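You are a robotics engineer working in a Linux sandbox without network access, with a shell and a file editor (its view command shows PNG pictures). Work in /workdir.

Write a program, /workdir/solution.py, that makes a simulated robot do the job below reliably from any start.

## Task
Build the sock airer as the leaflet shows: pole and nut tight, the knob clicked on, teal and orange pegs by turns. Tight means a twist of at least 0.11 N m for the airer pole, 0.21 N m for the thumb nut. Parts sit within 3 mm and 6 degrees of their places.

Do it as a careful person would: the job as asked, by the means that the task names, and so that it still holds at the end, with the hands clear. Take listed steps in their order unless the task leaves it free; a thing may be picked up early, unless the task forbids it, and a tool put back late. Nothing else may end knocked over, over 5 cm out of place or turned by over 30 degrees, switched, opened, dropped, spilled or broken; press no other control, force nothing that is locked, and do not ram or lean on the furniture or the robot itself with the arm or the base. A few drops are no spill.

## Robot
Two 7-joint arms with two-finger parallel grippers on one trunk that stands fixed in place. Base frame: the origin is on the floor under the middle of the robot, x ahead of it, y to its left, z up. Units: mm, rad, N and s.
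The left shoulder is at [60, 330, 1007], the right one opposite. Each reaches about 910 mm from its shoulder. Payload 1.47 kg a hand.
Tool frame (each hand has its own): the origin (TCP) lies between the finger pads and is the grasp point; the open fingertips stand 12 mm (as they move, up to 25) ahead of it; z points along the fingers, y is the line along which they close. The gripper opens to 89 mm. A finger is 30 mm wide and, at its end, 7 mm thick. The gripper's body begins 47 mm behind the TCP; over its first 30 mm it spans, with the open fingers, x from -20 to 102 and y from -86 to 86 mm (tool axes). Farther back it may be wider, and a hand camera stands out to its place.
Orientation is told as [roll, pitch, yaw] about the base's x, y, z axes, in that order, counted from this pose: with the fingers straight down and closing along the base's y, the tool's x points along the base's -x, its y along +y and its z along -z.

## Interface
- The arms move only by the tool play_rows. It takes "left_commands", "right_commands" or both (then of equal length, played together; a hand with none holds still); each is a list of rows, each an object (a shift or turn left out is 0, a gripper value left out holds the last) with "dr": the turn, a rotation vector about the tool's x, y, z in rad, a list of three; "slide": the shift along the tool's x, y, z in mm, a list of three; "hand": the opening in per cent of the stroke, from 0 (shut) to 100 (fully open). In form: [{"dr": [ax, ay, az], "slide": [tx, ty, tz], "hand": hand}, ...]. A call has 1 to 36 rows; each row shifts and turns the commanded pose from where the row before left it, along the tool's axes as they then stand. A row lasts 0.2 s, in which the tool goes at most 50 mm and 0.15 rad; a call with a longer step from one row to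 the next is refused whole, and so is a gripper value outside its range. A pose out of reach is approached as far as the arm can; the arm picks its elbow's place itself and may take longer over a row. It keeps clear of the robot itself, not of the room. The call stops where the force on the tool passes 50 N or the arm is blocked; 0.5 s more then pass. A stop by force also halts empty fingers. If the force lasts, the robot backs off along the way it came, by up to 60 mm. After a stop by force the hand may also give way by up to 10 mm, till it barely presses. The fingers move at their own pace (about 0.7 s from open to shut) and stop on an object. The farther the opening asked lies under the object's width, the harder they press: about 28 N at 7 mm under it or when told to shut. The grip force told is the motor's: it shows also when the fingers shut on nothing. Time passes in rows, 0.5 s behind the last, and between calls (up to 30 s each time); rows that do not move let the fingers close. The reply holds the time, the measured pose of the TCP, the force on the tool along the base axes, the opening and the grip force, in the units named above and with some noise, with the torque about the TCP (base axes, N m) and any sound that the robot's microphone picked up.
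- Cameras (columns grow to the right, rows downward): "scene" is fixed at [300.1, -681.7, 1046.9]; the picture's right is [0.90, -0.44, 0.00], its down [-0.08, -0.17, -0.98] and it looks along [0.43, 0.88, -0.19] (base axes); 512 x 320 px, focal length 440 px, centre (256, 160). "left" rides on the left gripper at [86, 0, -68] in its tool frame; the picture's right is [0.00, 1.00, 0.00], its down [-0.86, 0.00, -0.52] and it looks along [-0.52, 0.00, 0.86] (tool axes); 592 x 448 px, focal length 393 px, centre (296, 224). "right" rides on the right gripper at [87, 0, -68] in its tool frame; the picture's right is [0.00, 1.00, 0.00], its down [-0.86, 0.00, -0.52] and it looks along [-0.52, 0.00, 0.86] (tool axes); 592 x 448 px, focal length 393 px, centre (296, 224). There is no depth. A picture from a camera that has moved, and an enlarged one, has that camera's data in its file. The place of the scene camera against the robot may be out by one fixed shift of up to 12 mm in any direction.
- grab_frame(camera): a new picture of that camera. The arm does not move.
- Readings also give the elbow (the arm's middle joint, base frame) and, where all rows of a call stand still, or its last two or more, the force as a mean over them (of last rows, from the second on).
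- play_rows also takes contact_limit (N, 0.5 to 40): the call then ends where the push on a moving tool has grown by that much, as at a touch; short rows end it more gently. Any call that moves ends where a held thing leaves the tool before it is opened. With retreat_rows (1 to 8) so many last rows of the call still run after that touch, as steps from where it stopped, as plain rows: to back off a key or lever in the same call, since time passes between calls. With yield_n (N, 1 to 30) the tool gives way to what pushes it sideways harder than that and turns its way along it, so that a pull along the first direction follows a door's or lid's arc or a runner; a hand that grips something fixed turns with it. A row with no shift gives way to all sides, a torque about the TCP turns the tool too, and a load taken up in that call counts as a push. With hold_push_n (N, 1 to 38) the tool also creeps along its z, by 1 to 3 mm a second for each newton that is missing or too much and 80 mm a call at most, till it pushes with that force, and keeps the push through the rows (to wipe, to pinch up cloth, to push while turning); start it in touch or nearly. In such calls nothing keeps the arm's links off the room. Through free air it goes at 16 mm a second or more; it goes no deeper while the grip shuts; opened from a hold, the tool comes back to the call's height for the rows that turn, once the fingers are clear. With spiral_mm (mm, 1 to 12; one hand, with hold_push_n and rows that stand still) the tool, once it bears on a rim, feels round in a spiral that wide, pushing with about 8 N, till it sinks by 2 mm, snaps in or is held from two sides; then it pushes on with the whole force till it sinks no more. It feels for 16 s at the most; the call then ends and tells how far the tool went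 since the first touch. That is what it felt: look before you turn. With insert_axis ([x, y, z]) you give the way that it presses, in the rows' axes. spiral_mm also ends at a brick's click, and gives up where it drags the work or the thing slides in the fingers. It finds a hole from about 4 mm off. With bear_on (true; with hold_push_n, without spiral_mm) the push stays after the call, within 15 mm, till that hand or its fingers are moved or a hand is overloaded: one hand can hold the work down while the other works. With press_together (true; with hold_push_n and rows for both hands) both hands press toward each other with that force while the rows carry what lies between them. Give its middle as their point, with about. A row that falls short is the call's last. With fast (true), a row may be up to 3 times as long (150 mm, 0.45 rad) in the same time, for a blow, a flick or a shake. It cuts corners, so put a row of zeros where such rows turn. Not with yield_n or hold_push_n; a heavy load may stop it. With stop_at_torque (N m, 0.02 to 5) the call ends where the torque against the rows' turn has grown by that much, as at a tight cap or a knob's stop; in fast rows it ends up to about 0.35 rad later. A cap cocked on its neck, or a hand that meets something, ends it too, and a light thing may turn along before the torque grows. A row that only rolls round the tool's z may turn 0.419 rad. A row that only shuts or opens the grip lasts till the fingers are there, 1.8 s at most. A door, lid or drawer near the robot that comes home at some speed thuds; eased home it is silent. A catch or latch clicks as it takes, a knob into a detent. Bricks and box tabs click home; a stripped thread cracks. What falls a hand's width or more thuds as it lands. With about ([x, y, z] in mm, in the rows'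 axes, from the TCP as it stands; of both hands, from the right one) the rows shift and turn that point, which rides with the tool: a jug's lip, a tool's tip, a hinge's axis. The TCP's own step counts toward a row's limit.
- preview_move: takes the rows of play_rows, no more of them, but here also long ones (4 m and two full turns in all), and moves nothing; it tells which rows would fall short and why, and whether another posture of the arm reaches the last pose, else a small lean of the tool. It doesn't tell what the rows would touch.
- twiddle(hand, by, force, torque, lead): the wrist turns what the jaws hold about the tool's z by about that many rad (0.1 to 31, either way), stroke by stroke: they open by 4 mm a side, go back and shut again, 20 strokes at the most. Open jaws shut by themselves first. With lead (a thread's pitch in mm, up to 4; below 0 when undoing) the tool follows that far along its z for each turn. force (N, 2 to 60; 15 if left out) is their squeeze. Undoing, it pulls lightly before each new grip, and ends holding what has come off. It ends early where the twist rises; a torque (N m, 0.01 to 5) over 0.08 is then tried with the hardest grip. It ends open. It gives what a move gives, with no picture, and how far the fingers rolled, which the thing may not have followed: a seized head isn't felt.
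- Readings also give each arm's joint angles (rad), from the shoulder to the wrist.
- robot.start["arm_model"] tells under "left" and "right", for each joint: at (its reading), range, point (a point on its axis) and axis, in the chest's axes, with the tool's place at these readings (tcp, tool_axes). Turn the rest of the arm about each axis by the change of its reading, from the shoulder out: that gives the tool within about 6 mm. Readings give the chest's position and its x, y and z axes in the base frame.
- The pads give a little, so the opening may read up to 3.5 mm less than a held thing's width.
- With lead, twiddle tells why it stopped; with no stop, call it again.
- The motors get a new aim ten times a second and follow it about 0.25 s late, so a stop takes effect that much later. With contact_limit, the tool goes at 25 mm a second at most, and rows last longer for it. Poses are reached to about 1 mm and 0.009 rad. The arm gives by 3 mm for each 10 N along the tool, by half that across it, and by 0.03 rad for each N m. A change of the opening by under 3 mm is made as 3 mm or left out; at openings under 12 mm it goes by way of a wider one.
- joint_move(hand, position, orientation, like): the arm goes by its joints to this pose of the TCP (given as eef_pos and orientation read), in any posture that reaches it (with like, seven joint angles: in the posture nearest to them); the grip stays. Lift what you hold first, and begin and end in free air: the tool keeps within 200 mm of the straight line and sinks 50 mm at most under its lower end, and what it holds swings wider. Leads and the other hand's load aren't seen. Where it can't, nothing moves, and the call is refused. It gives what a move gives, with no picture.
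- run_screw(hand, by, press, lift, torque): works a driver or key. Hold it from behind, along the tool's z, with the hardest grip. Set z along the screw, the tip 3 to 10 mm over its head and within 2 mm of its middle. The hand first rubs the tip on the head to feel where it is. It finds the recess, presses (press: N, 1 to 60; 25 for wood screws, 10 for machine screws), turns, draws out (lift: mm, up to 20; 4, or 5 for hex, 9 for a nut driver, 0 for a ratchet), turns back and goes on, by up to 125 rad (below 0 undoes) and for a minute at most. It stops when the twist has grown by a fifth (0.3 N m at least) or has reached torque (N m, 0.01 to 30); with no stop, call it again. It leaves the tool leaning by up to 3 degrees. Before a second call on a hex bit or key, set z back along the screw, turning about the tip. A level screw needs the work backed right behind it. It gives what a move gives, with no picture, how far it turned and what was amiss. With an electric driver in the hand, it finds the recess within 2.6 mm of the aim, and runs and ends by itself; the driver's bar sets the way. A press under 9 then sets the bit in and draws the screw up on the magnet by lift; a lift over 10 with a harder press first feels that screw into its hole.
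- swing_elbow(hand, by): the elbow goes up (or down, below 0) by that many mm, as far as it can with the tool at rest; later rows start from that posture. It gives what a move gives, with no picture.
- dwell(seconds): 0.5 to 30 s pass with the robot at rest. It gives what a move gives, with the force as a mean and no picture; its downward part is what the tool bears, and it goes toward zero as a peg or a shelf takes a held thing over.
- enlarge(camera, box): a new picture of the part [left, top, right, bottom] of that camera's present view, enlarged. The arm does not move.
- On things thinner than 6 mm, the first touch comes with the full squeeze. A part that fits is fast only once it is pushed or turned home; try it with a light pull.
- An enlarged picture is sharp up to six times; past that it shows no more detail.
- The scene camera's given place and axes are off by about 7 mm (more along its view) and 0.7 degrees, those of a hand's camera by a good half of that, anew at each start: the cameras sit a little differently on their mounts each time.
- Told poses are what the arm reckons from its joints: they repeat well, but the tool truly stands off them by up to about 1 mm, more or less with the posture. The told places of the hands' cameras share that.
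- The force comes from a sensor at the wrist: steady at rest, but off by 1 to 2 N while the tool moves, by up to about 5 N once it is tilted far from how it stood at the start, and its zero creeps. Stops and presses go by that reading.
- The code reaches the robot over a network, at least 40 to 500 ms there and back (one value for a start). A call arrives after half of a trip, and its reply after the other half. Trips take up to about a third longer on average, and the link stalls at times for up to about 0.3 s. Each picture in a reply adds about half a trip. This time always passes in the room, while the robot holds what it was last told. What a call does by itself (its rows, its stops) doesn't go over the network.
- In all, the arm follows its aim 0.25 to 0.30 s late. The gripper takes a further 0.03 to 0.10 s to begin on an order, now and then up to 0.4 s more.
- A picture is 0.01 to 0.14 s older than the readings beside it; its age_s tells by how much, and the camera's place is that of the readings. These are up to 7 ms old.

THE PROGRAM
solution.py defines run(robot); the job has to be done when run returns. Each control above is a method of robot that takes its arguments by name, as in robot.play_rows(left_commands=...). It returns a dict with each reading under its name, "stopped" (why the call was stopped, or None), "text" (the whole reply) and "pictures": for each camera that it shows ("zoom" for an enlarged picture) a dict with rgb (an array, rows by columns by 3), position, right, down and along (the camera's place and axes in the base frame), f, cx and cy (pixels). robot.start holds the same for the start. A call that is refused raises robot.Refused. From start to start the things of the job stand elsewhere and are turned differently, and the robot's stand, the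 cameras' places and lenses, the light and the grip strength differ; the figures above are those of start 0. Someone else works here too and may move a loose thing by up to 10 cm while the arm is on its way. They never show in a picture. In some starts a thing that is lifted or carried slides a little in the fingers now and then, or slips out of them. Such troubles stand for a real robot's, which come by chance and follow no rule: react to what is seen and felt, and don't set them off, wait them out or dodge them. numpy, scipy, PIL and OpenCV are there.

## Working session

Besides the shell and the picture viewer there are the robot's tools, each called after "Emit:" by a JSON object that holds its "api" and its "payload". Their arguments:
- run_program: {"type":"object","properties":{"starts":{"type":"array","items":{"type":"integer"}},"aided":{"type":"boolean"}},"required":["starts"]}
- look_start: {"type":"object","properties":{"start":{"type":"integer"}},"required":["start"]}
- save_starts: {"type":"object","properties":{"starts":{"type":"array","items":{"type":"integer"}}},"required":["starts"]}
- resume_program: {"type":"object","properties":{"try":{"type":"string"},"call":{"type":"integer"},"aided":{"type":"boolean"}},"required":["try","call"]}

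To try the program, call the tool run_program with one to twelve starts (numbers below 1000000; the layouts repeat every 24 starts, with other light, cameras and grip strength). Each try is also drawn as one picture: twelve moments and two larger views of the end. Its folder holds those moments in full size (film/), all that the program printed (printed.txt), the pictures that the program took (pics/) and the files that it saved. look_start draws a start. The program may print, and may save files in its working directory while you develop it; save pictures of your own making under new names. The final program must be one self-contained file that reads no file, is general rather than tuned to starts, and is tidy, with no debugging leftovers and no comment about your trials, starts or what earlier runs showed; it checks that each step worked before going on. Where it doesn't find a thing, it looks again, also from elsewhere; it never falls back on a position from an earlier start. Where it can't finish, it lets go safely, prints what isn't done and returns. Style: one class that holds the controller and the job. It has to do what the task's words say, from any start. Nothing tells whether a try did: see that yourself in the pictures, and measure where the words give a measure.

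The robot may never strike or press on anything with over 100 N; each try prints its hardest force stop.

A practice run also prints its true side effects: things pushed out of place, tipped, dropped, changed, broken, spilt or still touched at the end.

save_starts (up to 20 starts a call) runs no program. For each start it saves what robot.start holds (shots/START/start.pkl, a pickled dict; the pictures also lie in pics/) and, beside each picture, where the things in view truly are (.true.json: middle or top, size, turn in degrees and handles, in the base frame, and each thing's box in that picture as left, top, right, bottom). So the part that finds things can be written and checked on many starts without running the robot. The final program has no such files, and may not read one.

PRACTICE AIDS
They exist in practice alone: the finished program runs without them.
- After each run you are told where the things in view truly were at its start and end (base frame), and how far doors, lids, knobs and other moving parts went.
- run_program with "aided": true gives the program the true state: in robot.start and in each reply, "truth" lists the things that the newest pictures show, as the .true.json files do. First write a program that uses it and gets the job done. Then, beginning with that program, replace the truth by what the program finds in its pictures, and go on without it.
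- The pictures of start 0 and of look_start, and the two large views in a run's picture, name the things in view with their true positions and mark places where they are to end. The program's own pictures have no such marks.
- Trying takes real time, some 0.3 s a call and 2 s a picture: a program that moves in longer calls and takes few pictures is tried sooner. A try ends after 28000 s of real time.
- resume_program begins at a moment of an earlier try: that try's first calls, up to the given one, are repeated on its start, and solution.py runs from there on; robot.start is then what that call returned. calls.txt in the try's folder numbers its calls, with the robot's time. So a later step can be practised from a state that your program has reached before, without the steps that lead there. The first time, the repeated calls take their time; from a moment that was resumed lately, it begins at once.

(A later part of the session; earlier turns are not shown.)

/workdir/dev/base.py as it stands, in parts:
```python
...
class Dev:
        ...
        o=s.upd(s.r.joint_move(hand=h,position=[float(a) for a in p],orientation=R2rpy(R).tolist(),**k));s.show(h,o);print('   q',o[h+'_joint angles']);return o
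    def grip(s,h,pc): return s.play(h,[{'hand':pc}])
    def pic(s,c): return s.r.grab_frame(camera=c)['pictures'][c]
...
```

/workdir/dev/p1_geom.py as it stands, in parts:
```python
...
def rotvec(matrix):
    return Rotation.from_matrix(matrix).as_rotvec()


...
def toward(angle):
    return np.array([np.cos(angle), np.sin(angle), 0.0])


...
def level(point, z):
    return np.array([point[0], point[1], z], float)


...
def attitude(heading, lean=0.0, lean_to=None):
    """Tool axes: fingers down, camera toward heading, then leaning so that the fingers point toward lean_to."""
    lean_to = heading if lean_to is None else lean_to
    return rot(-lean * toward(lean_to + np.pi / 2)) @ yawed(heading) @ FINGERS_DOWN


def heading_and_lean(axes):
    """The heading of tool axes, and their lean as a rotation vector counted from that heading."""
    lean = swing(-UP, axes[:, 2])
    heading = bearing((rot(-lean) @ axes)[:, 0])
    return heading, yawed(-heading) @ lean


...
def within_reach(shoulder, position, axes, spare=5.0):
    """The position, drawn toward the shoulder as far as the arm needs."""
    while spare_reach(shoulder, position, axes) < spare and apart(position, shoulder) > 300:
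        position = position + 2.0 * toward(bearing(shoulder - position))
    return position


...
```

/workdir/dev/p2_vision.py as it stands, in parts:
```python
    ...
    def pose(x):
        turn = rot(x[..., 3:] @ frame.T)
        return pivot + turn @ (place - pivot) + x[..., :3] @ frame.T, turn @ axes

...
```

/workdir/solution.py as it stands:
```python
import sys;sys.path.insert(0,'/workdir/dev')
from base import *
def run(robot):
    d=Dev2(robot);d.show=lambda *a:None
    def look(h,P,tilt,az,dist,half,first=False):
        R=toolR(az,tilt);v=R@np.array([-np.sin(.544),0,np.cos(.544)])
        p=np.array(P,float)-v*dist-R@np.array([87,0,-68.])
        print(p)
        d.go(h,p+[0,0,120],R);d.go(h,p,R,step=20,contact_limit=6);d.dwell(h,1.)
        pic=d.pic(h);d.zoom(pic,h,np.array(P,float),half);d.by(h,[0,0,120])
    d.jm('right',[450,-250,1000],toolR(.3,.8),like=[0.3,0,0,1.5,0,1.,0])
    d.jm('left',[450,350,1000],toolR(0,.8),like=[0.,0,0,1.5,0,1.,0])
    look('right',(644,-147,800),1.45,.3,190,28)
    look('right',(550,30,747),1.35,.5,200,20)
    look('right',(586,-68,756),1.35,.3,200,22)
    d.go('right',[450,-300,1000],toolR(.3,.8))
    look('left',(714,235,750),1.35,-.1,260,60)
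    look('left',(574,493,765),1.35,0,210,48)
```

```bash
cd /workdir; wc -l solution.py; grep -v "^#.*play_" runs/012_start4/log.txt | cut -c1-330 | head -60; echo; sed -n '/CHECK step 1/,$p' runs/012_start4/log.txt | grep play_ | cut -c1-230 | head -50
```

```text
1213 solution.py
STEP find the parts
#1 t=4.2 joint0 l p=[400.4, 500.2, 1059.3] F=[0.6, 0.0, 0.7] T=[0.01, 0.1, 0.02] w=88.8 q7=0.447   
#2 t=8.4 joint0 r p=[400.1, -500.4, 1059.6] F=[0.0, 0.1, 0.1] T=[-0.01, 0.01, 0.0] w=88.8 q7=0.447   
   STOCK True [('disc', 830, -64), ('knob', 586, -68), ('hub', 660, 46), ('pole', 816, -192), ('nut', 550, 28), ('teal peg', 700, -162), ('teal peg', 686, -216), ('orange peg', 678, -126), ('orange peg', 666, -182), ('orange peg', 720, -194), ('teal peg', 644, -148), ('bush', 824, -128), ('arm', 708, 538), ('arm', 624, 546), ('a
   FIT #14 hub sup=1.00 at [660.35  45.47 738.03] d=[ 0.35  0.97 -1.97] turn=[ 3.32  0.24 -2.08] z=[ 0.23 -3.32]
   FIT #17 hub sup=1.00 at [659.92  44.87 738.11] d=[-0.08  0.37 -1.89] turn=[ 1.41  1.87 -2.71] z=[ 1.87 -1.42]
   FIT #20 hub sup=1.00 at [663.25  45.66 739.81] d=[ 0.25 -0.34 -0.19] turn=[ 2.42  2.43 -2.66] z=[ 2.43 -2.42]
   FIT #24 hub sup=1.00 at [658.56  48.1  738.63] d=[ 0.06  0.6  -1.37] turn=[ 1.18 -2.37 -4.15] z=[-2.37 -1.17]
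   FIT #27 hub sup=1.00 at [658.91  45.29 738.32] d=[-1.09  0.79 -1.68] turn=[ 3.16 -2.64 -3.35] z=[-2.65 -3.16]
   MOUNT [-2.38 -2.12 -2.09] [-3.22  4.63 -0.73] 0.07277500656572589
   FIT #31 hub sup=1.00 at [662.83  49.86 755.52] d=[-4.67  2.36 15.52] turn=[  1.53  -1.38 -71.24] z=[-1.43 -1.48]
   FIT #34 hub sup=1.00 at [665.52  48.53 755.03] d=[ 1.02 -0.47 15.03] turn=[ 0.6   1.03 -1.96] z=[ 1.03 -0.61]
   FIT #37 hub sup=1.00 at [657.49  59.26 748.49] d=[-1.01  4.26  8.49] turn=[ 2.83 -1.19 -0.94] z=[-1.19 -2.83]
   FIT #41 hub sup=1.00 at [655.33  37.65 752.25] d=[-7.67 -3.85 12.25] turn=[-1.39 -0.5  -3.06] z=[-0.5   1.39]
   FIT #44 hub sup=1.00 at [666.18  42.59 754.39] d=[ 1.68 -3.41 14.39] turn=[-1.89 -2.4  -2.27] z=[-2.39  1.89]
   MOUNT [ 3.7   2.67 14.99] [-0.52  1.7  -0.81] 0.08823867527927584
   STOCK True [('foot', 714, 236), ('orange peg', 678, -126), ('disc', 832, -62), ('knob', 586, -68), ('hub', 660, 46), ('nut', 550, 30), ('teal peg', 700, -160), ('pole', 818, -192), ('orange peg', 720, -194), ('teal peg', 686, -216), ('orange peg', 664, -180), ('teal peg', 644, -148), ('bush', 824, -126), ('arm', 578, 542), ('
CHECK step 1 call 54
STEP place the foot
   TAKE left foot [714. 236. 740.] 0.0
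   FIT #57 foot sup=0.89 at [714.01 234.89 740.  ] d=[ 0.01 -1.11  0.  ] turn=[0. 0. 0.] z=[0. 0.]
CHECK step 2 call 74
STEP screw on the pole
   TAKE right pole [ 818. -192.  748.] 0.65
   FIT #77 pole sup=0.91 at [ 816.83 -191.29  748.  ] d=[-1.17  0.71  0.  ] turn=[0. 0. 0.] z=[0. 0.]
   FIT #92 pole sup=0.86 at [550.53 160.53 781.84] d=[ 0.08 -0.09 -0.85] turn=[-2.56 -2.12 -2.52] z=[0.02 4.67]
   FIT #93 foot sup=0.83 at [599.81 210.07 740.  ] d=[-0.34  0.86  0.  ] turn=[0. 0. 0.] z=[0. 0.]
   FIT #108 pole sup=0.88 at [600.16 209.17 761.06] d=[-0.08 -0.71  0.  ] turn=[0. 0. 0.] z=[-4.64  2.28]
#118 t=333.7 twidd0 l p=[599.3, 209.0, 926.3] F=[0.2, -0.2, 0.0] T=[0.03, 0.04, -0.01] w=16.0 q7=-2.552  {'by': 25.0, 'torque': 0.16} fingers rolled: 18.326 strokes: 7
#119 t=402.3 twidd0 l p=[599.8, 209.2, 926.3] F=[0.4, -0.3, -0.5] T=[0.06, 0.07, -0.02] w=16.8 q7=-2.686  {'by': 25.0, 'torque': 0.16} fingers rolled: 15.882 strokes: 6
#120 t=439.3 twidd0 l p=[599.6, 209.9, 926.0] F=[0.2, 0.3, 0.3] T=[-0.03, 0.04, -0.01] w=16.0 q7=-1.344  {'by': 25.0, 'torque': 0.16} fingers rolled: 4.677 strokes: 4 stopped: it turns too hard, or the strokes slip, at about 0.15 N m
#121 t=506.6 twidd0 l p=[598.9, 208.9, 925.2] F=[-0.2, -0.1, -0.1] T=[0.01, -0.03, -0.01] w=16.0 q7=-2.667  {'by': 25.0, 'torque': 0.16} fingers rolled: 17.104 strokes: 6
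#122 t=572.1 twidd0 l p=[598.7, 208.6, 925.0] F=[0.1, -0.3, -0.3] T=[0.03, 0.03, -0.01] w=16.0 q7=-3.058  {'by': 25.0, 'torque': 0.16} fingers rolled: 16.232 strokes: 6
#123 t=607.6 twidd0 l p=[599.8, 209.2, 924.5] F=[0.2, 0.1, -0.3] T=[-0.01, 0.04, 0.0] w=16.0 q7=-0.255  {'by': 25.0, 'torque': 0.16} fingers rolled: 3.019 strokes: 4 stopped: it turns too hard, or the strokes slip, at about 0.14 N m
#124 t=636.6 twidd0 l p=[599.4, 209.4, 924.1] F=[0.0, 0.2, 0.1] T=[-0.04, 0.01, -0.01] w=17.2 q7=-1.716  {'by': 25.0, 'torque': 0.16} fingers rolled: 4.503 strokes: 4 stopped: it turns too hard, or the strokes slip, at about 0.14 N m
#125 t=699.8 twidd0 l p=[598.5, 208.3, 923.2] F=[-0.3, 0.0, 0.1] T=[0.0, -0.04, 0.0] w=16.0 q7=-2.724  {'by': 25.0, 'torque': 0.16} fingers rolled: 16.755 strokes: 6
Traceback (most recent call last):
  File "solution.py", line 1208, in run
    DEV.attempt(name, step) if RETRY else step()
                                          ~~~~^^
  File "solution.py", line 1074, in fit_pole
    self.screw(self.find("pole", "fitted")[0], 0.16, POLE_TIP - 14)
    ~~~~~~~~~~^^^^^^^^^^^^^^^^^^^^^^^^^^^^^^^^^^^^^^^^^^^^^^^^^^^^^
  File "solution.py", line 1093, in screw
    raise RuntimeError(f"the {thing.kind} doesn't come tight")
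RuntimeError: the pole doesn't come tight


#55 t=147.4 play_20 r p=[399.5, -499.9, 1060.4] F=[-0.2, 0.0, 0.1] T=[-0.01, -0.03, 0.01] w=88.8 q7=0.194   
#56 t=152.6 play_22 l p=[716.1, 240.8, 859.0] F=[-0.6, 0.1, -0.4] T=[-0.02, -0.08, -0.01] w=88.8 q7=-0.19   
#58 t=154.4 play_1 l p=[716.2, 240.9, 859.3] F=[-0.6, 0.2, 0.0] T=[-0.03, -0.08, -0.01] w=35.6 q7=-0.19   
#59 t=156.3 play_6 l p=[714.2, 235.1, 805.6] F=[0.0, -0.2, 0.0] T=[0.02, 0.01, -0.01] w=35.6 q7=-0.194   
#60 t=157.9 play_4 l p=[714.5, 234.9, 804.7] F=[-0.3, 0.0, 0.4] T=[0.0, -0.03, -0.01] w=35.6 q7=-0.195   
#61 t=159.5 play_4 l p=[713.2, 235.1, 805.5] F=[-0.4, 0.2, -0.3] T=[-0.03, -0.05, -0.01] w=35.6 q7=-0.195   
#62 t=161.1 play_4 l p=[714.4, 235.2, 805.5] F=[-0.2, 0.0, -0.1] T=[0.0, -0.02, 0.0] w=35.6 q7=-0.204   
#63 t=163.5 play_8 l p=[714.4, 234.9, 785.3] F=[-0.3, 0.2, -0.3] T=[-0.04, -0.03, -0.01] w=35.6 q7=-0.223  {'contact_limit': 5.0} 
#64 t=165.1 play_4 l p=[714.4, 234.7, 786.3] F=[-0.2, 0.0, 0.0] T=[0.0, -0.01, -0.01] w=35.6 q7=-0.208   
#65 t=166.6 play_4 l p=[713.2, 234.4, 785.9] F=[-0.4, 0.0, -0.2] T=[0.0, -0.04, -0.01] w=35.6 q7=-0.215   
#66 t=168.2 play_4 l p=[714.3, 234.9, 785.7] F=[-0.2, -0.1, -0.4] T=[0.0, -0.03, -0.01] w=35.6 q7=-0.216   
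#67 t=169.7 play_4 l p=[714.2, 235.4, 785.5] F=[-0.1, 0.0, -0.2] T=[-0.02, 0.0, 0.0] w=35.6 q7=-0.223   
#68 t=171.1 play_1 l p=[714.2, 235.0, 785.5] F=[-0.6, -0.8, -0.1] T=[0.01, -0.05, -0.02] w=7.6 q7=-0.223   
#69 t=172.7 play_3 l p=[714.3, 235.4, 797.7] F=[0.1, -0.1, -13.1] T=[-0.01, 0.0, -0.02] w=7.6 q7=-0.218 held=[714.11 235.29 752.2 ]  
#70 t=175.3 play_8 l p=[599.5, 208.8, 796.8] F=[-0.5, -0.2, -13.3] T=[0.01, -0.06, -0.01] w=7.6 q7=-0.227 held=[599.18 208.78 751.3 ]  
#71 t=178.2 play_11 l p=[600.3, 209.5, 785.6] F=[-0.5, -0.8, -11.6] T=[0.04, -0.15, -0.03] w=7.6 q7=-0.258 held=[600.15 209.21 740.1 ] {'contact_limit': 4.0} stopped in row 11 (left hand): the force on the tool changed by as much 
#72 t=179.6 play_1 l p=[600.4, 209.5, 785.9] F=[-0.3, -0.3, -0.2] T=[0.05, -0.03, -0.01] w=36.4 q7=-0.258   
#73 t=181.6 play_6 l p=[599.8, 209.3, 830.7] F=[-0.3, 0.1, -0.5] T=[-0.02, -0.03, -0.02] w=36.4 q7=-0.218   
#75 t=188.1 play_22 l p=[397.1, 495.9, 1062.8] F=[0.5, -0.2, 0.4] T=[0.04, 0.09, 0.03] w=36.4 q7=0.365   
#76 t=193.3 play_22 r p=[812.8, -192.6, 972.7] F=[-0.3, 0.0, 0.2] T=[0.0, -0.02, 0.0] w=88.8 q7=-0.08   
#78 t=195.2 play_1 r p=[812.8, -192.6, 973.1] F=[-0.2, 0.0, 0.2] T=[0.0, 0.0, -0.01] w=36.0 q7=-0.08   
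#79 t=197.1 play_6 r p=[813.2, -192.2, 922.1] F=[-0.2, 0.0, 0.2] T=[-0.01, 0.0, -0.01] w=36.0 q7=-0.133   
#80 t=198.7 play_4 r p=[811.7, -191.6, 923.3] F=[-0.2, 0.2, 0.0] T=[-0.02, -0.02, -0.02] w=36.0 q7=-0.117   
#81 t=200.3 play_4 r p=[812.3, -192.6, 922.3] F=[-0.3, 0.0, 0.2] T=[-0.01, -0.02, -0.01] w=36.0 q7=-0.12   
#82 t=201.8 play_4 r p=[812.3, -192.7, 922.3] F=[-0.2, 0.0, 0.1] T=[0.0, -0.02, 0.0] w=36.0 q7=-0.134   
#83 t=204.6 play_10 r p=[812.7, -190.5, 897.7] F=[-0.1, 0.0, 0.5] T=[-0.01, 0.03, 0.0] w=36.0 q7=-0.122  {'contact_limit': 5.0} 
#84 t=206.2 play_4 r p=[811.8, -192.2, 897.2] F=[0.1, 0.0, 0.2] T=[0.01, 0.04, 0.01] w=36.0 q7=-0.14   
#85 t=207.8 play_4 r p=[812.7, -192.1, 897.2] F=[-0.2, 0.0, 0.2] T=[0.0, 0.0, 0.0] w=36.0 q7=-0.127   
#86 t=209.3 play_4 r p=[811.4, -192.6, 897.9] F=[-0.2, 0.0, 0.2] T=[0.0, -0.01, -0.01] w=36.0 q7=-0.136   
#87 t=210.9 play_4 r p=[812.5, -191.9, 897.6] F=[-0.3, -0.1, 0.2] T=[0.0, 0.0, -0.01] w=36.0 q7=-0.134   
#88 t=212.2 play_1 r p=[812.5, -192.0, 897.6] F=[-0.4, 0.0, 0.2] T=[0.01, -0.01, -0.01] w=10.0 q7=-0.134   
#89 t=214.0 play_5 r p=[812.5, -192.7, 925.7] F=[-0.4, -0.3, -1.0] T=[0.03, -0.03, 0.01] w=10.0 q7=-0.124 held=[ 816.83 -191.99  776.1 ]  
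#90 t=220.2 play_27 r p=[547.6, 157.9, 932.2] F=[-0.4, -0.1, -1.0] T=[0.02, -0.02, -0.02] w=10.0 q7=0.03 held=[550.45 160.61 782.59]  
#94 t=225.2 play_10 r p=[597.2, 206.1, 932.6] F=[0.0, -0.2, -0.6] T=[0.0, 0.02, 0.01] w=10.0 q7=0.009 held=[600.43 209.92 782.17]  
#95 t=226.8 play_4 r p=[596.4, 206.8, 931.9] F=[-0.3, -0.3, -0.8] T=[0.0, -0.01, 0.01] w=10.0 q7=0.01 held=[599.63 210.62 781.47]  
#96 t=228.3 play_4 r p=[597.6, 206.5, 932.9] F=[-0.5, -0.2, -0.9] T=[0.02, -0.03, -0.02] w=10.0 q7=0.024 held=[600.1  208.7  782.42]  
#97 t=229.9 play_4 r p=[596.4, 207.2, 932.2] F=[-0.3, 0.0, -1.1] T=[0.0, -0.03, -0.02] w=10.0 q7=0.007 held=[598.46 210.69 781.74]  
#98 t=231.5 play_4 r p=[597.2, 206.6, 925.1] F=[-0.3, -0.3, -0.9] T=[0.01, -0.01, 0.0] w=10.0 q7=0.009 held=[600.64 210.63 774.68]  
#99 t=233.1 play_4 r p=[597.2, 206.8, 925.8] F=[-0.3, 0.0, -1.1] T=[0.0, -0.03, -0.03] w=10.0 q7=0.028 held=[600.79 209.4  775.35]  
#100 t=234.6 play_4 r p=[596.4, 206.4, 925.3] F=[-0.4, 0.1, -1.0] T=[-0.01, -0.03, -0.03] w=10.0 q7=0.007 held=[598.46 209.89 774.84]  
#101 t=236.2 play_4 r p=[597.4, 206.9, 925.1] F=[-0.4, -0.2, -1.0] T=[0.0, -0.02, -0.02] w=10.0 q7=0.009 held=[600.63 210.72 774.67]  
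#102 t=239.2 play_10 r p=[596.6, 206.9, 911.5] F=[0.2, 0.2, -0.1] T=[0.13, -0.02, 0.02] w=10.0 q7=0.028 held=[600.24 209.88 761.06] {'contact_limit': 4.0} stopped in row 10 (right hand): the force on the tool changed by as much as
#103 t=240.3 play_1 r p=[596.6, 206.8, 911.5] F=[-0.5, -0.4, 0.2] T=[0.03, -0.05, -0.01] w=36.0 q7=0.028   
#104 t=243.3 play_10 r p=[596.2, 206.7, 987.0] F=[-0.4, 0.0, 0.2] T=[-0.01, -0.03, -0.04] w=36.0 q7=0.026   
#105 t=249.7 play_28 r p=[399.8, -500.8, 1058.3] F=[-0.4, 0.0, 0.1] T=[-0.01, -0.03, 0.0] w=36.0 q7=0.276   
#106 t=253.7 play_16 l p=[573.8, 219.3, 990.6] F=[0.2, -0.1, 0.0] T=[0.02, 0.03, -0.01] w=40.4 q7=-0.089   
#109 t=257.3 play_6 l p=[600.1, 209.3, 983.2] F=[0.2, -0.2, -0.2] T=[0.03, 0.04, -0.01] w=40.4 q7=-0.124   
#110 t=258.9 play_4 l p=[600.1, 209.5, 984.4] F=[-0.2, -0.2, -0.5] T=[0.02, -0.02, -0.01] w=40.4 q7=-0.124   
#111 t=260.5 play_4 l p=[600.4, 208.7, 984.3] F=[0.3, -0.1, -0.1] T=[0.01, 0.06, -0.01] w=40.4 q7=-0.119   
#112 t=262.1 play_4 l p=[599.9, 209.4, 984.5] F=[0.2, -0.2, -0.4] T=[0.02, 0.05, -0.01] w=40.4 q7=-0.115   
```

```bash
cd /workdir && sed -i 's|log(f"#{self.n} t={o\[.time_s.\]} {control|log(f"#{self.n} t={o['"'"'time_s'"'"']} r{time.time()-t0:.1f} {control|; s|        self.n += 1$|        self.n += 1; t0 = time.time()|' dev/p9_dev.py && grep -n "t0" dev/p9_dev.py && cat > dev/opts.py <<'EOF'
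STOP=0;RETRY=False
AFTER='''
h='right';R=attitude(.8,.7);P=np.array([600,200,960.])
d.travel(h,P,R)
def sh(tag):
    p,A=d.pose(h);print(tag,p-P,(rotvec(A@R.T)*1000).round(),d.readings[h+'_joint angles'])
def rows(n,v,still=0,**k):
    d.call('play_rows',right_commands=[{'slide':(R.T@np.array(v,float)).tolist()}]*n+[{'slide':[0,0,0]}]*still,**k)
sh('start')
for i in range(3): d.call('dwell',seconds=1.);sh('dwell')
for i in range(3): rows(3,[0,0,0]);sh('zero')
for i in range(6): rows(1,[.3,0,0]);sh('+.3x')
for i in range(6): rows(1,[-.3,0,0]);sh('-.3x')
for i in range(6): rows(3,[0,0,-1.5]);sh('-4.5z')
for i in range(3):
    rows(2,[0,0,13.5]);sh('up');rows(18,[0,0,-1.5],contact_limit=4.);sh('down')
'''
EOF
dev/build.sh
```

```text
26:        self.n += 1; t0 = time.time()
36:                log(f"#{self.n} t={o['time_s']} r{time.time()-t0:.1f} {control[:5]}{len(rows)} {h[0]} p={o[h+'_eef_pos']} F={o[h+'_contact_force']} T={o[h+'_torque']} w={o[h+'_grip_width']} q7={o[h+'_joint angles'][6]}",
61:    t0 = time.time()
72:    print('real', round(time.time()-t0), 'cpu', round(time.process_time()))
```

Emit:
{"api": "resume_program", "payload": {"try": "012_start4", "call": 74}}

```text
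start 4: the program crashed; ended at 183 s after 0 calls; force stops 0; side effects: none; picture: runs/013_start4/film.png
truly, at the start (base frame, mm): airer foot middle [714.0, 235.0, 756.0], turned -98.0 degrees; bearing bush middle [824.0, -127.0, 753.0], turned -96.0 degrees; airer hub middle [660.0, 46.0, 752.0], turned -112.0 degrees; airer arm middle [574.0, 493.0, 762.0], turned -95.0 degrees; dolly peg middle [644.0, -147.0, 781.0], turned -58.0 degrees; airer arm middle [616.0, 489.0, 762.0], turned -95.0 degrees; dolly peg middle [665.0, -181.0, 781.0], turned -58.0 degrees; airer arm middle [657.0, 485.0, 762.0], turned -95.0 degrees; dolly peg middle [686.0, -215.0, 781.0], turned -58.0 degrees; airer arm middle [699.0, 481.0, 762.0], turned -95.0 degrees; dolly peg middle [678.0, -126.0, 781.0], turned -58.0 degrees; airer arm middle [741.0, 478.0, 762.0], turned -95.0 degrees; dolly peg middle [699.0, -160.0, 781.0], turned -58.0 degrees; airer arm middle [783.0, 474.0, 762.0], turned -95.0 degrees; dolly peg middle [720.0, -194.0, 781.0], turned -58.0 degrees; clamp disc middle [831.0, -62.0, 753.0], turned -96.0 degrees
truly, at the end (base frame, mm): airer foot middle [600.0, 210.0, 756.0], turned -102.0 degrees; bearing bush middle [824.0, -127.0, 753.0], turned -96.0 degrees; airer hub middle [660.0, 46.0, 752.0], turned -112.0 degrees; airer arm middle [574.0, 493.0, 762.0], turned -95.0 degrees; airer arm middle [616.0, 489.0, 762.0], turned -95.0 degrees; airer arm middle [657.0, 485.0, 762.0], turned -95.0 degrees; airer arm middle [699.0, 481.0, 762.0], turned -95.0 degrees; dolly peg middle [678.0, -126.0, 781.0], turned -58.0 degrees; airer arm middle [741.0, 478.0, 762.0], turned -95.0 degrees; airer arm middle [783.0, 474.0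, 762.0], turned -95.0 degrees; clamp disc middle [831.0, -62.0, 753.0], turned -96.0 degrees; airer pole middle [817.0, -192.0, 841.0], turned -96.0 degrees; thumb nut middle [549.0, 30.0, 747.0], turned -112.0 degrees; top knob middle [585.0, -67.0, 755.0], turned -101.0 degrees; arm rest middle [680.0, 499.0, 752.0], turned -95.0 degrees; leaflet middle [982.0, 268.0, 873.0], turned -106.0 degrees
Traceback (most recent call last):
  File "solution.py", line 1197, in run
    f = sorted(glob.glob(f"/workdir/runs/*/ck_{s['time_s']:.1f}_{s['left_eef_pos'][0]:.1f}_{s['right_eef_pos'][1]:.1f}.pkl"))[-1]
        ~~~~~~~~~~~~~~~~~~~~~~~~~~~~~~~~~~~~~~~~~~~~~~~~~~~~~~~~~~~~~~~~~~~~~~~~~~~~~~~~~~~~~~~~~~~~~~~~~~~~~~~~~~~~~~~~~~~~~^^^^
IndexError: list index out of range
```

```bash
cd /workdir && python3 - <<'EOF'
p='/workdir/dev/p9_dev.py';s=open(p).read()
a=s.index("        f = sorted(glob");b=s.index("        DEV = Dev.__new__")
s=s[:a]+'''        def off(f):
            t, x, y = map(float, os.path.basename(f)[3:-4].split('_'))
            return abs(t-s['time_s'])*.2+abs(x-s['left_eef_pos'][0])+abs(y-s['right_eef_pos'][1])-1e-4*int(f.split('/')[-2][:3])
        f = min(glob.glob('/workdir/runs/*/ck_*.pkl'), key=off); print(f, off(f))
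'''+s[b:]
open(p,'w').write(s)
EOF
dev/build.sh
```

```text
(no output)
```

Emit:
{"api": "resume_program", "payload": {"try": "012_start4", "call": 74}}

```text
start 4: the program ran to its end; ended at 240 s after 32 calls; force stops 0; side effects: none; picture: runs/014_start4/film.png
truly, at the start (base frame, mm): airer foot middle [714.0, 235.0, 756.0], turned -98.0 degrees; bearing bush middle [824.0, -127.0, 753.0], turned -96.0 degrees; airer hub middle [660.0, 46.0, 752.0], turned -112.0 degrees; airer arm middle [574.0, 493.0, 762.0], turned -95.0 degrees; dolly peg middle [644.0, -147.0, 781.0], turned -58.0 degrees; airer arm middle [616.0, 489.0, 762.0], turned -95.0 degrees; dolly peg middle [665.0, -181.0, 781.0], turned -58.0 degrees; airer arm middle [657.0, 485.0, 762.0], turned -95.0 degrees; dolly peg middle [686.0, -215.0, 781.0], turned -58.0 degrees; airer arm middle [699.0, 481.0, 762.0], turned -95.0 degrees; dolly peg middle [678.0, -126.0, 781.0], turned -58.0 degrees; airer arm middle [741.0, 478.0, 762.0], turned -95.0 degrees; dolly peg middle [699.0, -160.0, 781.0], turned -58.0 degrees; airer arm middle [783.0, 474.0, 762.0], turned -95.0 degrees; dolly peg middle [720.0, -194.0, 781.0], turned -58.0 degrees; clamp disc middle [831.0, -62.0, 753.0], turned -96.0 degrees
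truly, at the end (base frame, mm): airer foot middle [600.0, 210.0, 756.0], turned -102.0 degrees; bearing bush middle [824.0, -127.0, 753.0], turned -96.0 degrees; airer hub middle [660.0, 46.0, 752.0], turned -112.0 degrees; airer arm middle [574.0, 493.0, 762.0], turned -95.0 degrees; dolly peg middle [644.0, -147.0, 781.0], turned -58.0 degrees; airer arm middle [616.0, 489.0, 762.0], turned -95.0 degrees; dolly peg middle [665.0, -181.0, 781.0], turned -58.0 degrees; airer arm middle [657.0, 485.0, 762.0], turned -95.0 degrees; dolly peg middle [686.0, -215.0, 781.0], turned -58.0 degrees; airer arm middle [699.0, 481.0, 762.0], turned -95.0 degrees; dolly peg middle [678.0, -126.0, 781.0], turned -58.0 degrees; airer arm middle [741.0, 478.0, 762.0], turned -95.0 degrees; dolly peg middle [699.0, -160.0, 781.0], turned -58.0 degrees; airer arm middle [783.0, 474.0, 762.0], turned -95.0 degrees; dolly peg middle [720.0, -194.0, 781.0], turned -58.0 degrees; clamp disc middle [831.0, -62.0, 753.0], turned -96.0 degrees
07, 0.08]
dwell [0.4 0.2 1.4] [ 4. -0. -0.] [0.634, 0.607, 0.166, 1.534, -0.169, 0.307, 0.08]
dwell [0.4 0.2 1.4] [ 4. -0. -0.] [0.634, 0.607, 0.166, 1.534, -0.169, 0.307, 0.08]
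zero [0.4 0.2 1.4] [ 4. -0. -0.] [0.634, 0.607, 0.166, 1.534, -0.169, 0.307, 0.08]
zero [0.4 0.2 1.4] [ 4. -0. -0.] [0.634, 0.607, 0.166, 1.534, -0.169, 0.307, 0.08]
zero [0.4 0.2 1.5] [ 4. -0. -0.] [0.634, 0.607, 0.166, 1.534, -0.169, 0.307, 0.08]
+.3x [0.4 0.2 1.5] [ 4. -0. -0.] [0.634, 0.607, 0.166, 1.534, -0.169, 0.307, 0.08]
+.3x [0.4 0.2 1.4] [ 4. -0. -0.] [0.634, 0.607, 0.166, 1.534, -0.169, 0.307, 0.08]
+.3x [1.2 0.6 1.5] [ 4. -0. -0.] [0.634, 0.611, 0.168, 1.529, -0.169, 0.309, 0.079]
+.3x [1.2 0.6 1.6] [ 4. -0. -0.] [0.634, 0.611, 0.168, 1.529, -0.169, 0.309, 0.079]
+.3x [1.2 0.6 1.6] [ 4. -0. -0.] [0.634, 0.611, 0.168, 1.529, -0.169, 0.309, 0.079]
+.3x [2.5 0.5 1.5] [5. 1. 1.] [0.63, 0.613, 0.169, 1.525, -0.168, 0.311, 0.075]
-.3x [2.5 0.4 1.5] [ 4. -0. -0.] [0.63, 0.613, 0.169, 1.525, -0.168, 0.311, 0.075]
-.3x [ 1.6 -0.4  1.5] [ 4. -0. -0.] [0.63, 0.609, 0.168, 1.531, -0.168, 0.307, 0.077]
-.3x [1.1 0.5 1.4] [ 4. -0. -0.] [0.634, 0.611, 0.168, 1.529, -0.169, 0.309, 0.079]
-.3x [1.1 0.5 1.4] [ 4. -0. -0.] [0.634, 0.611, 0.168, 1.529, -0.169, 0.309, 0.079]
-.3x [0.2 0.2 1.5] [ 4. -0. -0.] [0.634, 0.607, 0.166, 1.534, -0.169, 0.307, 0.08]
-.3x [0.2 0.2 1.4] [ 4. -0. -0.] [0.634, 0.607, 0.166, 1.534, -0.169, 0.307, 0.08]
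-4.5z [ 0.1  0.2 -2.9] [ 4. -0. -0.] [0.635, 0.613, 0.164, 1.538, -0.171, 0.298, 0.082]
-4.5z [ 0.1  0.1 -7.2] [ 4. -0. -0.] [0.637, 0.62, 0.162, 1.541, -0.173, 0.288, 0.084]
-4.5z [  0.1   0.4 -12. ] [ 4. -0. -0.] [0.639, 0.625, 0.159, 1.546, -0.175, 0.278, 0.086]
-4.5z [  0.1  -0.5 -15.9] [ 4. -0. -0.] [0.637, 0.628, 0.159, 1.552, -0.176, 0.269, 0.086]
-4.5z [  0.1  -0.5 -20.4] [ 4. -0. -0.] [0.639, 0.635, 0.155, 1.557, -0.178, 0.258, 0.087]
-4.5z [  0.   -0.3 -25.1] [ 4. -0. -0.] [0.641, 0.641, 0.154, 1.559, -0.18, 0.248, 0.089]
up [ 0.1 -0.4  2. ] [ 4. -0. -0.] [0.632, 0.606, 0.168, 1.538, -0.169, 0.307, 0.079]
down [ -0.4  -1.7 -24.8] [ 4. -0. -0.] [0.639, 0.637, 0.154, 1.566, -0.18, 0.246, 0.089]
up [-1.3 -1.7  2.1] [ 4. -0. -0.] [0.63, 0.599, 0.168, 1.546, -0.169, 0.304, 0.08]
down [ -1.8  -1.4 -25.2] [ 4. -0. -0.] [0.641, 0.635, 0.154, 1.569, -0.182, 0.244, 0.093]
up [-1.8 -1.9  2.4] [ 4. -0. -0.] [0.63, 0.597, 0.169, 1.548, -0.171, 0.302, 0.082]
down [ -2.4  -2.3 -24.6] [ 4. -0. -0.] [0.641, 0.63, 0.154, 1.576, -0.182, 0.243, 0.093]
real 39 cpu 1
```

```bash
cd /workdir && cat runs/014_start4/printed.txt | head -12; cut -c1-40 runs/014_start4/log.txt | tail -12
```

```text
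/workdir/runs/012_start4/ck_182.8_599.9_-500.0.pkl 0.09880000000002273
start [0.4 0.2 1.2] [ 4. -0. -0.] [0.634, 0.607, 0.166, 1.534, -0.169, 0.307, 0.08]
dwell [0.4 0.2 1.4] [ 4. -0. -0.] [0.634, 0.607, 0.166, 1.534, -0.169, 0.307, 0.08]
dwell [0.4 0.2 1.4] [ 4. -0. -0.] [0.634, 0.607, 0.166, 1.534, -0.169, 0.307, 0.08]
dwell [0.4 0.2 1.4] [ 4. -0. -0.] [0.634, 0.607, 0.166, 1.534, -0.169, 0.307, 0.08]
zero [0.4 0.2 1.4] [ 4. -0. -0.] [0.634, 0.607, 0.166, 1.534, -0.169, 0.307, 0.08]
zero [0.4 0.2 1.4] [ 4. -0. -0.] [0.634, 0.607, 0.166, 1.534, -0.169, 0.307, 0.08]
zero [0.4 0.2 1.5] [ 4. -0. -0.] [0.634, 0.607, 0.166, 1.534, -0.169, 0.307, 0.08]
+.3x [0.4 0.2 1.5] [ 4. -0. -0.] [0.634, 0.607, 0.166, 1.534, -0.169, 0.307, 0.08]
+.3x [0.4 0.2 1.4] [ 4. -0. -0.] [0.634, 0.607, 0.166, 1.534, -0.169, 0.307, 0.08]
+.3x [1.2 0.6 1.5] [ 4. -0. -0.] [0.634, 0.611, 0.168, 1.529, -0.169, 0.309, 0.079]
+.3x [1.2 0.6 1.6] [ 4. -0. -0.] [0.634, 0.611, 0.168, 1.529, -0.169, 0.309, 0.079]
#95 t=216.8 r0.8 play_3 r p=[600.1, 200.
#96 t=218.1 r1.1 play_3 r p=[600.1, 200.
#97 t=219.5 r0.7 play_3 r p=[600.1, 200.
#98 t=220.8 r0.7 play_3 r p=[600.1, 199.
#99 t=222.2 r0.8 play_3 r p=[600.1, 199.
#100 t=223.6 r0.8 play_3 r p=[600.0, 199
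#101 t=224.8 r0.7 play_2 r p=[600.1, 199
#102 t=229.1 r2.4 play_18 r p=[599.6, 19
#103 t=230.3 r0.9 play_2 r p=[598.7, 198
#104 t=234.7 r2.4 play_18 r p=[598.2, 19
#105 t=235.9 r0.7 play_2 r p=[598.2, 198
#106 t=240.2 r2.3 play_18 r p=[597.6, 19
```

```bash
cd /workdir && cat > dev/opts.py <<'EOF'
STOP=0;RETRY=False
AFTER='''
h='right';P=np.array([600,200,960.])
E=np.radians([0,40,-135.]);R=Rotation.from_euler('xyz',E).as_matrix()@TOLD_ZERO
d.travel(h,P,R)
def jm(P,E):
    d.call('joint_move',hand=h,position=list(map(float,P)),orientation=list(map(float,E)),like=list(d.readings['right_joint angles']));d.call('dwell',seconds=.5)
def sh(tag):
    p,A=d.pose(h);print(tag,*(p-P).round(1),'|',*np.degrees(np.array(d.readings['right_orientation'])-E).round(1),end=' ;; ')
def rows(n,v,dr=(0,0,0),**k):
    d.call('play_rows',right_commands=[{'slide':(R.T@np.array(v,float)).tolist(),'dr':(R.T@np.array(dr,float)).tolist()}]*n+[{'slide':[0,0,0]}]*2,**k)
sh('start');jm(P,E);sh('jm');print()
for i in range(12): rows(1,[.25,0,0]);sh('x')
print()
for i in range(8): rows(1,[0,-.25,0]);sh('y')
print()
for i in range(8): rows(1,[0,0,0],[0,0,.0022]);sh('rz')
print()
for q in ((.3,0,0),(.6,0,0),(0,.4,0),(0,0,0)): jm(P+[0,0,20],E);jm(P+q,E);sh('jm')
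print()
for i in range(3):
    rows(10,[0,0,-2]);sh('down');rows(2,[0,0,10]);sh('up')
print()
for i in range(4):
    rows(10,[0,0,-2],contact_limit=8.);sh('cdown');rows(2,[0,0,10]);sh('up')
print()
for i in range(4):
    rows(1,[0,0,-2],contact_limit=8.);sh('c2')
'''
EOF
sed -i 's/E=np.radians(\[0,40,-135.\]);R=Rotation.from_euler(.xyz.,E).as_matrix()@TOLD_ZERO/R=attitude(np.radians(45),np.radians(40));E=Rotation.from_matrix(R@TOLD_ZERO).as_euler("xyz");print(np.degrees(E))/' dev/opts.py; dev/build.sh
```

```text
(no output)
```

Emit:
{"api": "resume_program", "payload": {"try": "012_start4", "call": 74}}

```text
start 4: the program ran to its end; ended at 292 s after 66 calls; force stops 0; side effects: none; picture: runs/015_start4/film.png
truly, at the start (base frame, mm): airer foot middle [714.0, 235.0, 756.0], turned -98.0 degrees; bearing bush middle [824.0, -127.0, 753.0], turned -96.0 degrees; airer hub middle [660.0, 46.0, 752.0], turned -112.0 degrees; airer arm middle [574.0, 493.0, 762.0], turned -95.0 degrees; dolly peg middle [644.0, -147.0, 781.0], turned -58.0 degrees; airer arm middle [616.0, 489.0, 762.0], turned -95.0 degrees; dolly peg middle [665.0, -181.0, 781.0], turned -58.0 degrees; airer arm middle [657.0, 485.0, 762.0], turned -95.0 degrees; dolly peg middle [686.0, -215.0, 781.0], turned -58.0 degrees; airer arm middle [699.0, 481.0, 762.0], turned -95.0 degrees; dolly peg middle [678.0, -126.0, 781.0], turned -58.0 degrees; airer arm middle [741.0, 478.0, 762.0], turned -95.0 degrees; dolly peg middle [699.0, -160.0, 781.0], turned -58.0 degrees; airer arm middle [783.0, 474.0, 762.0], turned -95.0 degrees; dolly peg middle [720.0, -194.0, 781.0], turned -58.0 degrees; clamp disc middle [831.0, -62.0, 753.0], turned -96.0 degrees
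truly, at the end (base frame, mm): airer foot middle [600.0, 210.0, 756.0], turned -102.0 degrees; bearing bush middle [824.0, -127.0, 753.0], turned -96.0 degrees; airer hub middle [660.0, 46.0, 752.0], turned -112.0 degrees; airer arm middle [574.0, 493.0, 762.0], turned -95.0 degrees; dolly peg middle [644.0, -147.0, 781.0], turned -58.0 degrees; airer arm middle [616.0, 489.0, 762.0], turned -95.0 degrees; dolly peg middle [665.0, -181.0, 781.0], turned -58.0 degrees; airer arm middle [657.0, 485.0, 762.0], turned -95.0 degrees; dolly peg middle [686.0, -215.0, 781.0], turned -58.0 degrees; airer arm middle [699.0, 481.0, 762.0], turned -95.0 degrees; dolly peg middle [678.0, -126.0, 781.0], turned -58.0 degrees; airer arm middle [741.0, 478.0, 762.0], turned -95.0 degrees; dolly peg middle [699.0, -160.0, 781.0], turned -58.0 degrees; airer arm middle [783.0, 474.0, 762.0], turned -95.0 degrees; dolly peg middle [720.0, -194.0, 781.0], turned -58.0 degrees; clamp disc middle [831.0, -62.0, 753.0], turned -96.0 degrees
/workdir/runs/012_start4/ck_182.8_599.9_-500.0.pkl 0.09880000000002273
[   0.   40. -135.]
start 0.1 0.5 1.4 | 0.1 0.2 0.2 ;; jm 0.1 0.3 0.4 | 0.1 0.2 0.2 ;; 
x 0.2 0.2 0.4 | 0.1 0.2 0.2 ;; x 0.1 0.2 0.4 | 0.1 0.2 0.2 ;; x 0.4 -0.6 0.3 | 0.1 0.2 0.2 ;; x 1.3 -0.2 0.2 | 0.1 0.2 0.2 ;; x 1.3 -0.3 0.3 | 0.1 0.2 0.2 ;; x 1.3 -0.3 0.3 | 0.1 0.2 0.2 ;; x 1.3 -0.3 0.2 | 0.1 0.2 0.2 ;; x 1.3 -0.3 0.3 | 0.1 0.2 0.2 ;; x 2.6 -0.6 0.4 | 0.1 0.2 0.2 ;; x 2.6 -0.6 0.5 | 0.1 0.2 0.2 ;; x 2.6 -0.6 0.5 | 0.1 0.2 0.2 ;; x 2.6 -0.6 0.5 | 0.1 0.2 0.2 ;; 
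y 2.6 -0.6 0.4 | 0.1 0.2 0.2 ;; y 2.6 -0.6 0.5 | 0.1 0.2 0.2 ;; y 3.1 -2.0 0.1 | 0.1 0.2 0.2 ;; y 2.9 -1.9 0.2 | 0.1 0.2 0.2 ;; y 2.9 -1.9 0.3 | 0.1 0.2 0.2 ;; y 2.9 -1.8 0.3 | 0.1 0.2 0.2 ;; y 2.9 -1.9 0.3 | 0.1 0.2 0.2 ;; y 3.5 -2.7 0.3 | 0.1 0.2 0.2 ;; 
rz 3.5 -2.7 0.3 | 0.1 0.2 0.2 ;; rz 3.5 -2.7 0.3 | 0.1 0.2 0.2 ;; rz 3.5 -2.7 0.3 | 0.1 0.2 0.2 ;; rz 3.6 -2.7 0.2 | 0.1 0.2 0.7 ;; rz 3.6 -2.7 0.3 | 0.1 0.2 0.7 ;; rz 3.6 -2.7 0.3 | 0.1 0.2 0.7 ;; rz 3.6 -2.7 0.3 | 0.1 0.2 0.7 ;; rz 3.1 -2.4 -0.6 | 0.1 0.2 1.2 ;; 
jm 0.3 0.3 -0.3 | 0.1 0.2 0.2 ;; jm 0.6 -0.1 0.5 | 0.1 0.2 0.2 ;; jm 0.1 0.0 0.4 | 0.1 0.2 0.2 ;; jm 0.1 0.0 0.4 | 0.1 0.2 0.2 ;; 
down -0.8 -0.3 -19.4 | 0.1 0.1 0.2 ;; up -0.5 -0.2 0.1 | 0.1 0.2 0.2 ;; down -0.4 -0.7 -19.8 | 0.1 0.1 0.2 ;; up -0.3 -0.5 1.2 | 0.1 0.2 0.2 ;; down -1.1 -0.7 -19.4 | 0.1 0.1 0.2 ;; up -0.8 -0.8 1.2 | 0.1 0.2 0.2 ;; 
cdown -1.1 -0.9 -19.2 | 0.1 0.1 0.2 ;; up -1.4 -1.0 1.0 | 0.1 0.2 0.2 ;; cdown -1.3 -1.9 -19.1 | 0.1 0.1 0.2 ;; up -1.7 -1.8 1.2 | 0.1 0.2 0.2 ;; cdown -1.9 -1.5 -19.4 | 0.1 0.1 0.2 ;; up -1.9 -1.3 1.0 | 0.1 0.2 0.2 ;; cdown -2.0 -1.7 -19.2 | 0.1 0.1 0.2 ;; up -2.1 -2.3 1.2 | 0.1 0.2 0.2 ;; 
c2 -1.9 -1.9 -1.1 | 0.1 0.1 0.2 ;; c2 -2.1 -2.1 -2.9 | 0.1 0.1 0.2 ;; c2 -2.2 -2.1 -4.9 | 0.1 0.1 0.2 ;; c2 -2.1 -2.0 -6.8 | 0.1 0.1 0.2 ;; real 57 cpu 1
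```

```bash
cd /workdir
python3 - <<'EOF'
p='/workdir/dev/p3_control.py';s=open(p).read()
a=s.index("    def follow(");b=s.index("    def grip(")
s=s[:a]+'''    def follow(self, hand, poses, still=0, opening=None, **options):
        """Plays rows through the poses, counted from the measured position. Tells whether it got through."""
        position = self.pose(hand)[0]
        for start in range(0, len(poses), 32):
            rows, aim = [], self.aim[hand]
            for next_position, next_axes in poses[start:start + 32]:
                slide, turn = np.round(aim.T @ (next_position - position), 1), np.round(rotvec(aim.T @ next_axes), 3)
                rows.append({"slide": slide.tolist(), "dr": turn.tolist()})
                position, aim = position + aim @ slide, aim @ rot(turn)
            if opening is not None:
                rows[0]["hand"] = min(100.0, 100 * opening / STROKE)
            self.aim[hand] = aim
            reply = self.call("play_rows", **{f"{hand}_commands": rows + [{"slide": [0, 0, 0]}] * still}, **options)
            if np.linalg.norm(rotvec(aim.T @ self.pose(hand)[1])) > 0.016:
                self.aim[hand] = self.pose(hand)[1]
            if reply["stopped"]:
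                return False
        return True

    def glide(self, hand, position, axes=None, pace=20.0, **options):
        """A straight move of pace mm a row."""
        start, aim = self.pose(hand)[0], self.aim[hand]
        turn = np.zeros(3) if axes is None else rotvec(axes @ aim.T)
        count = int(max(np.linalg.norm(position - start) / pace, np.linalg.norm(turn) / 0.08)) + 1
        shares = np.arange(1, count + 1) / count
        return self.follow(hand, [(start + s * (position - start), rot(s * turn) @ aim) for s in shares], **options)

    def shift(self, hand, step, pace=15.0, **options):
        position, axes = self.pose(hand)
        return self.glide(hand, within_reach(self.shoulder[hand], position + step, axes, 2.0), pace=pace, **options)

    def settle(self, hand, position, axes, point=np.zeros(3), tolerance=0.6):
        """Goes to a pose in free air, and corrects until a point given in the tool's axes is over its place."""
        self.glide(hand, position, axes, still=2)
        for _ in range(3):
            reached, reached_axes = self.pose(hand)
            error = position + axes @ point - reached - reached_axes @ point
            if np.hypot(*error[:2]) < tolerance and abs(error[2]) < 0.9:
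                return
            self.shift(hand, error, still=2)
        if np.linalg.norm(error) > 2.5:
            raise RuntimeError(f"the {hand} hand doesn't reach its place")

'''+s[b:]
s=s.replace('''        start, start_axes = self.pose(hand)
        (heading, lean), (last_heading, last_lean) = heading_and_lean(start_axes), heading_and_lean(axes)''','''        start = self.pose(hand)[0]
        (heading, lean), (last_heading, last_lean) = heading_and_lean(self.aim[hand]), heading_and_lean(axes)''')
s=s.replace('''        position, axes = self.parking(hand)
        self.call("joint_move", hand=hand, position=position.tolist(), like=[0.0, 0.0, 0.0, 1.5, 0.0, 1.0, 0.0],''','''        position, axes = self.parking(hand)
        self.call("joint_move", hand=hand, position=position.tolist(), like=[0.0, 0.0, 0.0, 1.5, 0.0, 1.0, 0.0],''')
open(p,'w').write(s)

p='/workdir/dev/p4_job.py';s=open(p).read()
s=s.replace('''        self.settle(hand, position + clear * UP, axes, 20.0)
        if not self.glide(hand, position, axes, 2.5, contact_limit=5.0):
            self.shift(hand, 40 * UP)
            raise RuntimeError(f"the fingers met something at the {thing.kind}")
        self.settle(hand, position, axes)
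''','''        self.settle(hand, position + clear * UP, axes, tolerance=0.8)
        self.shift(hand, (position[2] - self.pose(hand)[0][2]) * UP, 3.0, contact_limit=5.0)
        if self.pose(hand)[0][2] > position[2] + 2.5:
            self.shift(hand, 40 * UP)
            raise RuntimeError(f"the fingers met something at the {thing.kind}")
''')
a=s.index("    def lower(");b=s.index("    def hover(")
s=s[:a]+'''    def lower(self, height, pace=1.5, limit=6.0):
        """Lowers the held thing straight down to the height, or until it touches. Tells how far above it is."""
        self.shift(self.held.hand, (height - 2.0 - self.held.place[2]) * UP, pace, contact_limit=limit)
        return self.held.place[2] - height

    def insert(self, goal, yaw, entry, slack=1.5):
        """Lines the held thing up over goal and lowers it from the height entry, feeling round where it catches."""
        thing, hand = self.held, self.held.hand
        self.glide(hand, *self.carrying_pose(level(goal, max(entry + 4, thing.place[2])), yaw))
        self.settle(hand, *self.carrying_pose(level(goal, entry + 3), yaw), thing.offset)
        nudges = [size * toward(angle + size) for size in (0.9, 1.8) for angle in np.arange(0, 6, np.pi / 3)]
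        while self.lower(goal[2]) > slack:
            if not nudges:
                raise RuntimeError(f"the {thing.kind} doesn't go home")
            self.shift(hand, 2 * UP)
            self.shift(hand, level(goal + nudges.pop(0) - thing.place, 0))

'''+s[b:]
s=s.replace("self.lower(place - 4 * UP, yaw)","self.lower(place[2] - 2)")
a=s.index("        self.settle(hand, level(top.place, POLE_TIP + 40)");b=s.index("        self.let_go(hand, part.width + 20, rise=50.0)")
s=s[:a]+'''        self.settle(hand, level(top.place, POLE_TIP + 36), attitude(heading))
        if not self.shift(hand, (height - self.pose(hand)[0][2]) * UP, 4.0, contact_limit=5.0):
            raise RuntimeError(f"the fingers met something at the {thing.kind}")
        for _ in range(4):
            reply = self.call("twiddle", hand=hand, by=25.0, force=60.0, torque=torque, lead=1.25)
            self.aim[hand] = self.pose(hand)[1]
            if reply["stopped"]:
                break
        else:
            raise RuntimeError(f"the {thing.kind} doesn't come tight")
'''+s[b:]
open(p,'w').write(s)
EOF
echo "STOP=6;RETRY=False;AFTER=''" > dev/opts.py; dev/build.sh
cat > dev/lg.sh <<'EOF'
#!/bin/bash
# usage: lg.sh run [from-pattern] : compact log
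sed -n "/${2:-.}/,\$p" /workdir/runs/$1*/log.txt | sed -E 's/ T=\[[^]]*\]//; s/ q7=[-0-9.]*//; s/: the force on the tool changed.*//; s/ t=[0-9.]+ r[0-9.]+//; s/\{.contact_limit.: ([0-9.]+)\}/L\1/; s/stopped in row/stop/; s/ \((left|right) hand\)//; s/  +/ /g' | cut -c1-${W:-200}
EOF
chmod +x dev/lg.sh
```

```text
(no output)
```

Emit:
{"api": "resume_program", "payload": {"try": "012_start4", "call": 74}}

```text
start 4: the program ran to its end; ended at 496 s after 27 calls; force stops 0; side effects: none; picture: runs/016_start4/film.png
truly, at the start (base frame, mm): airer foot middle [714.0, 235.0, 756.0], turned -98.0 degrees; bearing bush middle [824.0, -127.0, 753.0], turned -96.0 degrees; airer hub middle [660.0, 46.0, 752.0], turned -112.0 degrees; airer arm middle [574.0, 493.0, 762.0], turned -95.0 degrees; dolly peg middle [644.0, -147.0, 781.0], turned -58.0 degrees; airer arm middle [616.0, 489.0, 762.0], turned -95.0 degrees; dolly peg middle [665.0, -181.0, 781.0], turned -58.0 degrees; airer arm middle [657.0, 485.0, 762.0], turned -95.0 degrees; dolly peg middle [686.0, -215.0, 781.0], turned -58.0 degrees; airer arm middle [699.0, 481.0, 762.0], turned -95.0 degrees; dolly peg middle [678.0, -126.0, 781.0], turned -58.0 degrees; airer arm middle [741.0, 478.0, 762.0], turned -95.0 degrees; dolly peg middle [699.0, -160.0, 781.0], turned -58.0 degrees; airer arm middle [783.0, 474.0, 762.0], turned -95.0 degrees; dolly peg middle [720.0, -194.0, 781.0], turned -58.0 degrees; clamp disc middle [831.0, -62.0, 753.0], turned -96.0 degrees
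truly, at the end (base frame, mm): airer foot middle [600.0, 210.0, 756.0], turned -102.0 degrees; bearing bush middle [824.0, -127.0, 753.0], turned -96.0 degrees; airer hub middle [660.0, 46.0, 752.0], turned -112.0 degrees; airer arm middle [574.0, 493.0, 762.0], turned -95.0 degrees; dolly peg middle [644.0, -147.0, 781.0], turned -58.0 degrees; airer arm middle [616.0, 489.0, 762.0], turned -95.0 degrees; dolly peg middle [665.0, -181.0, 781.0], turned -58.0 degrees; airer arm middle [657.0, 485.0, 762.0], turned -95.0 degrees; airer arm middle [699.0, 481.0, 762.0], turned -95.0 degrees; airer arm middle [741.0, 478.0, 762.0], turned -95.0 degrees; airer arm middle [783.0, 474.0, 762.0], turned -95.0 degrees; clamp disc middle [831.0, -62.0, 753.0], turned -96.0 degrees; airer pole middle [600.0, 210.0, 851.0], turned -52.0 degrees; thumb nut middle [549.0, 30.0, 747.0], turned -112.0 degrees; top knob middle [585.0, -67.0, 755.0], turned -101.0 degrees; arm rest middle [680.0, 499.0, 752.0], turned -95.0 degrees
/workdir/runs/012_start4/ck_182.8_599.9_-500.0.pkl 0.09880000000002273
Traceback (most recent call last):
  File "solution.py", line 1204, in run
    DEV.attempt(name, step) if RETRY else step()
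                                          ~~~~^^
  File "solution.py", line 1068, in fit_pole
    self.screw(self.find("pole", "fitted")[0], 0.16, POLE_TIP - 14)
    ~~~~~~~~~~^^^^^^^^^^^^^^^^^^^^^^^^^^^^^^^^^^^^^^^^^^^^^^^^^^^^^
  File "solution.py", line 1086, in screw
    raise RuntimeError(f"the {thing.kind} doesn't come tight")
RuntimeError: the pole doesn't come tight

real 247 cpu 1
```

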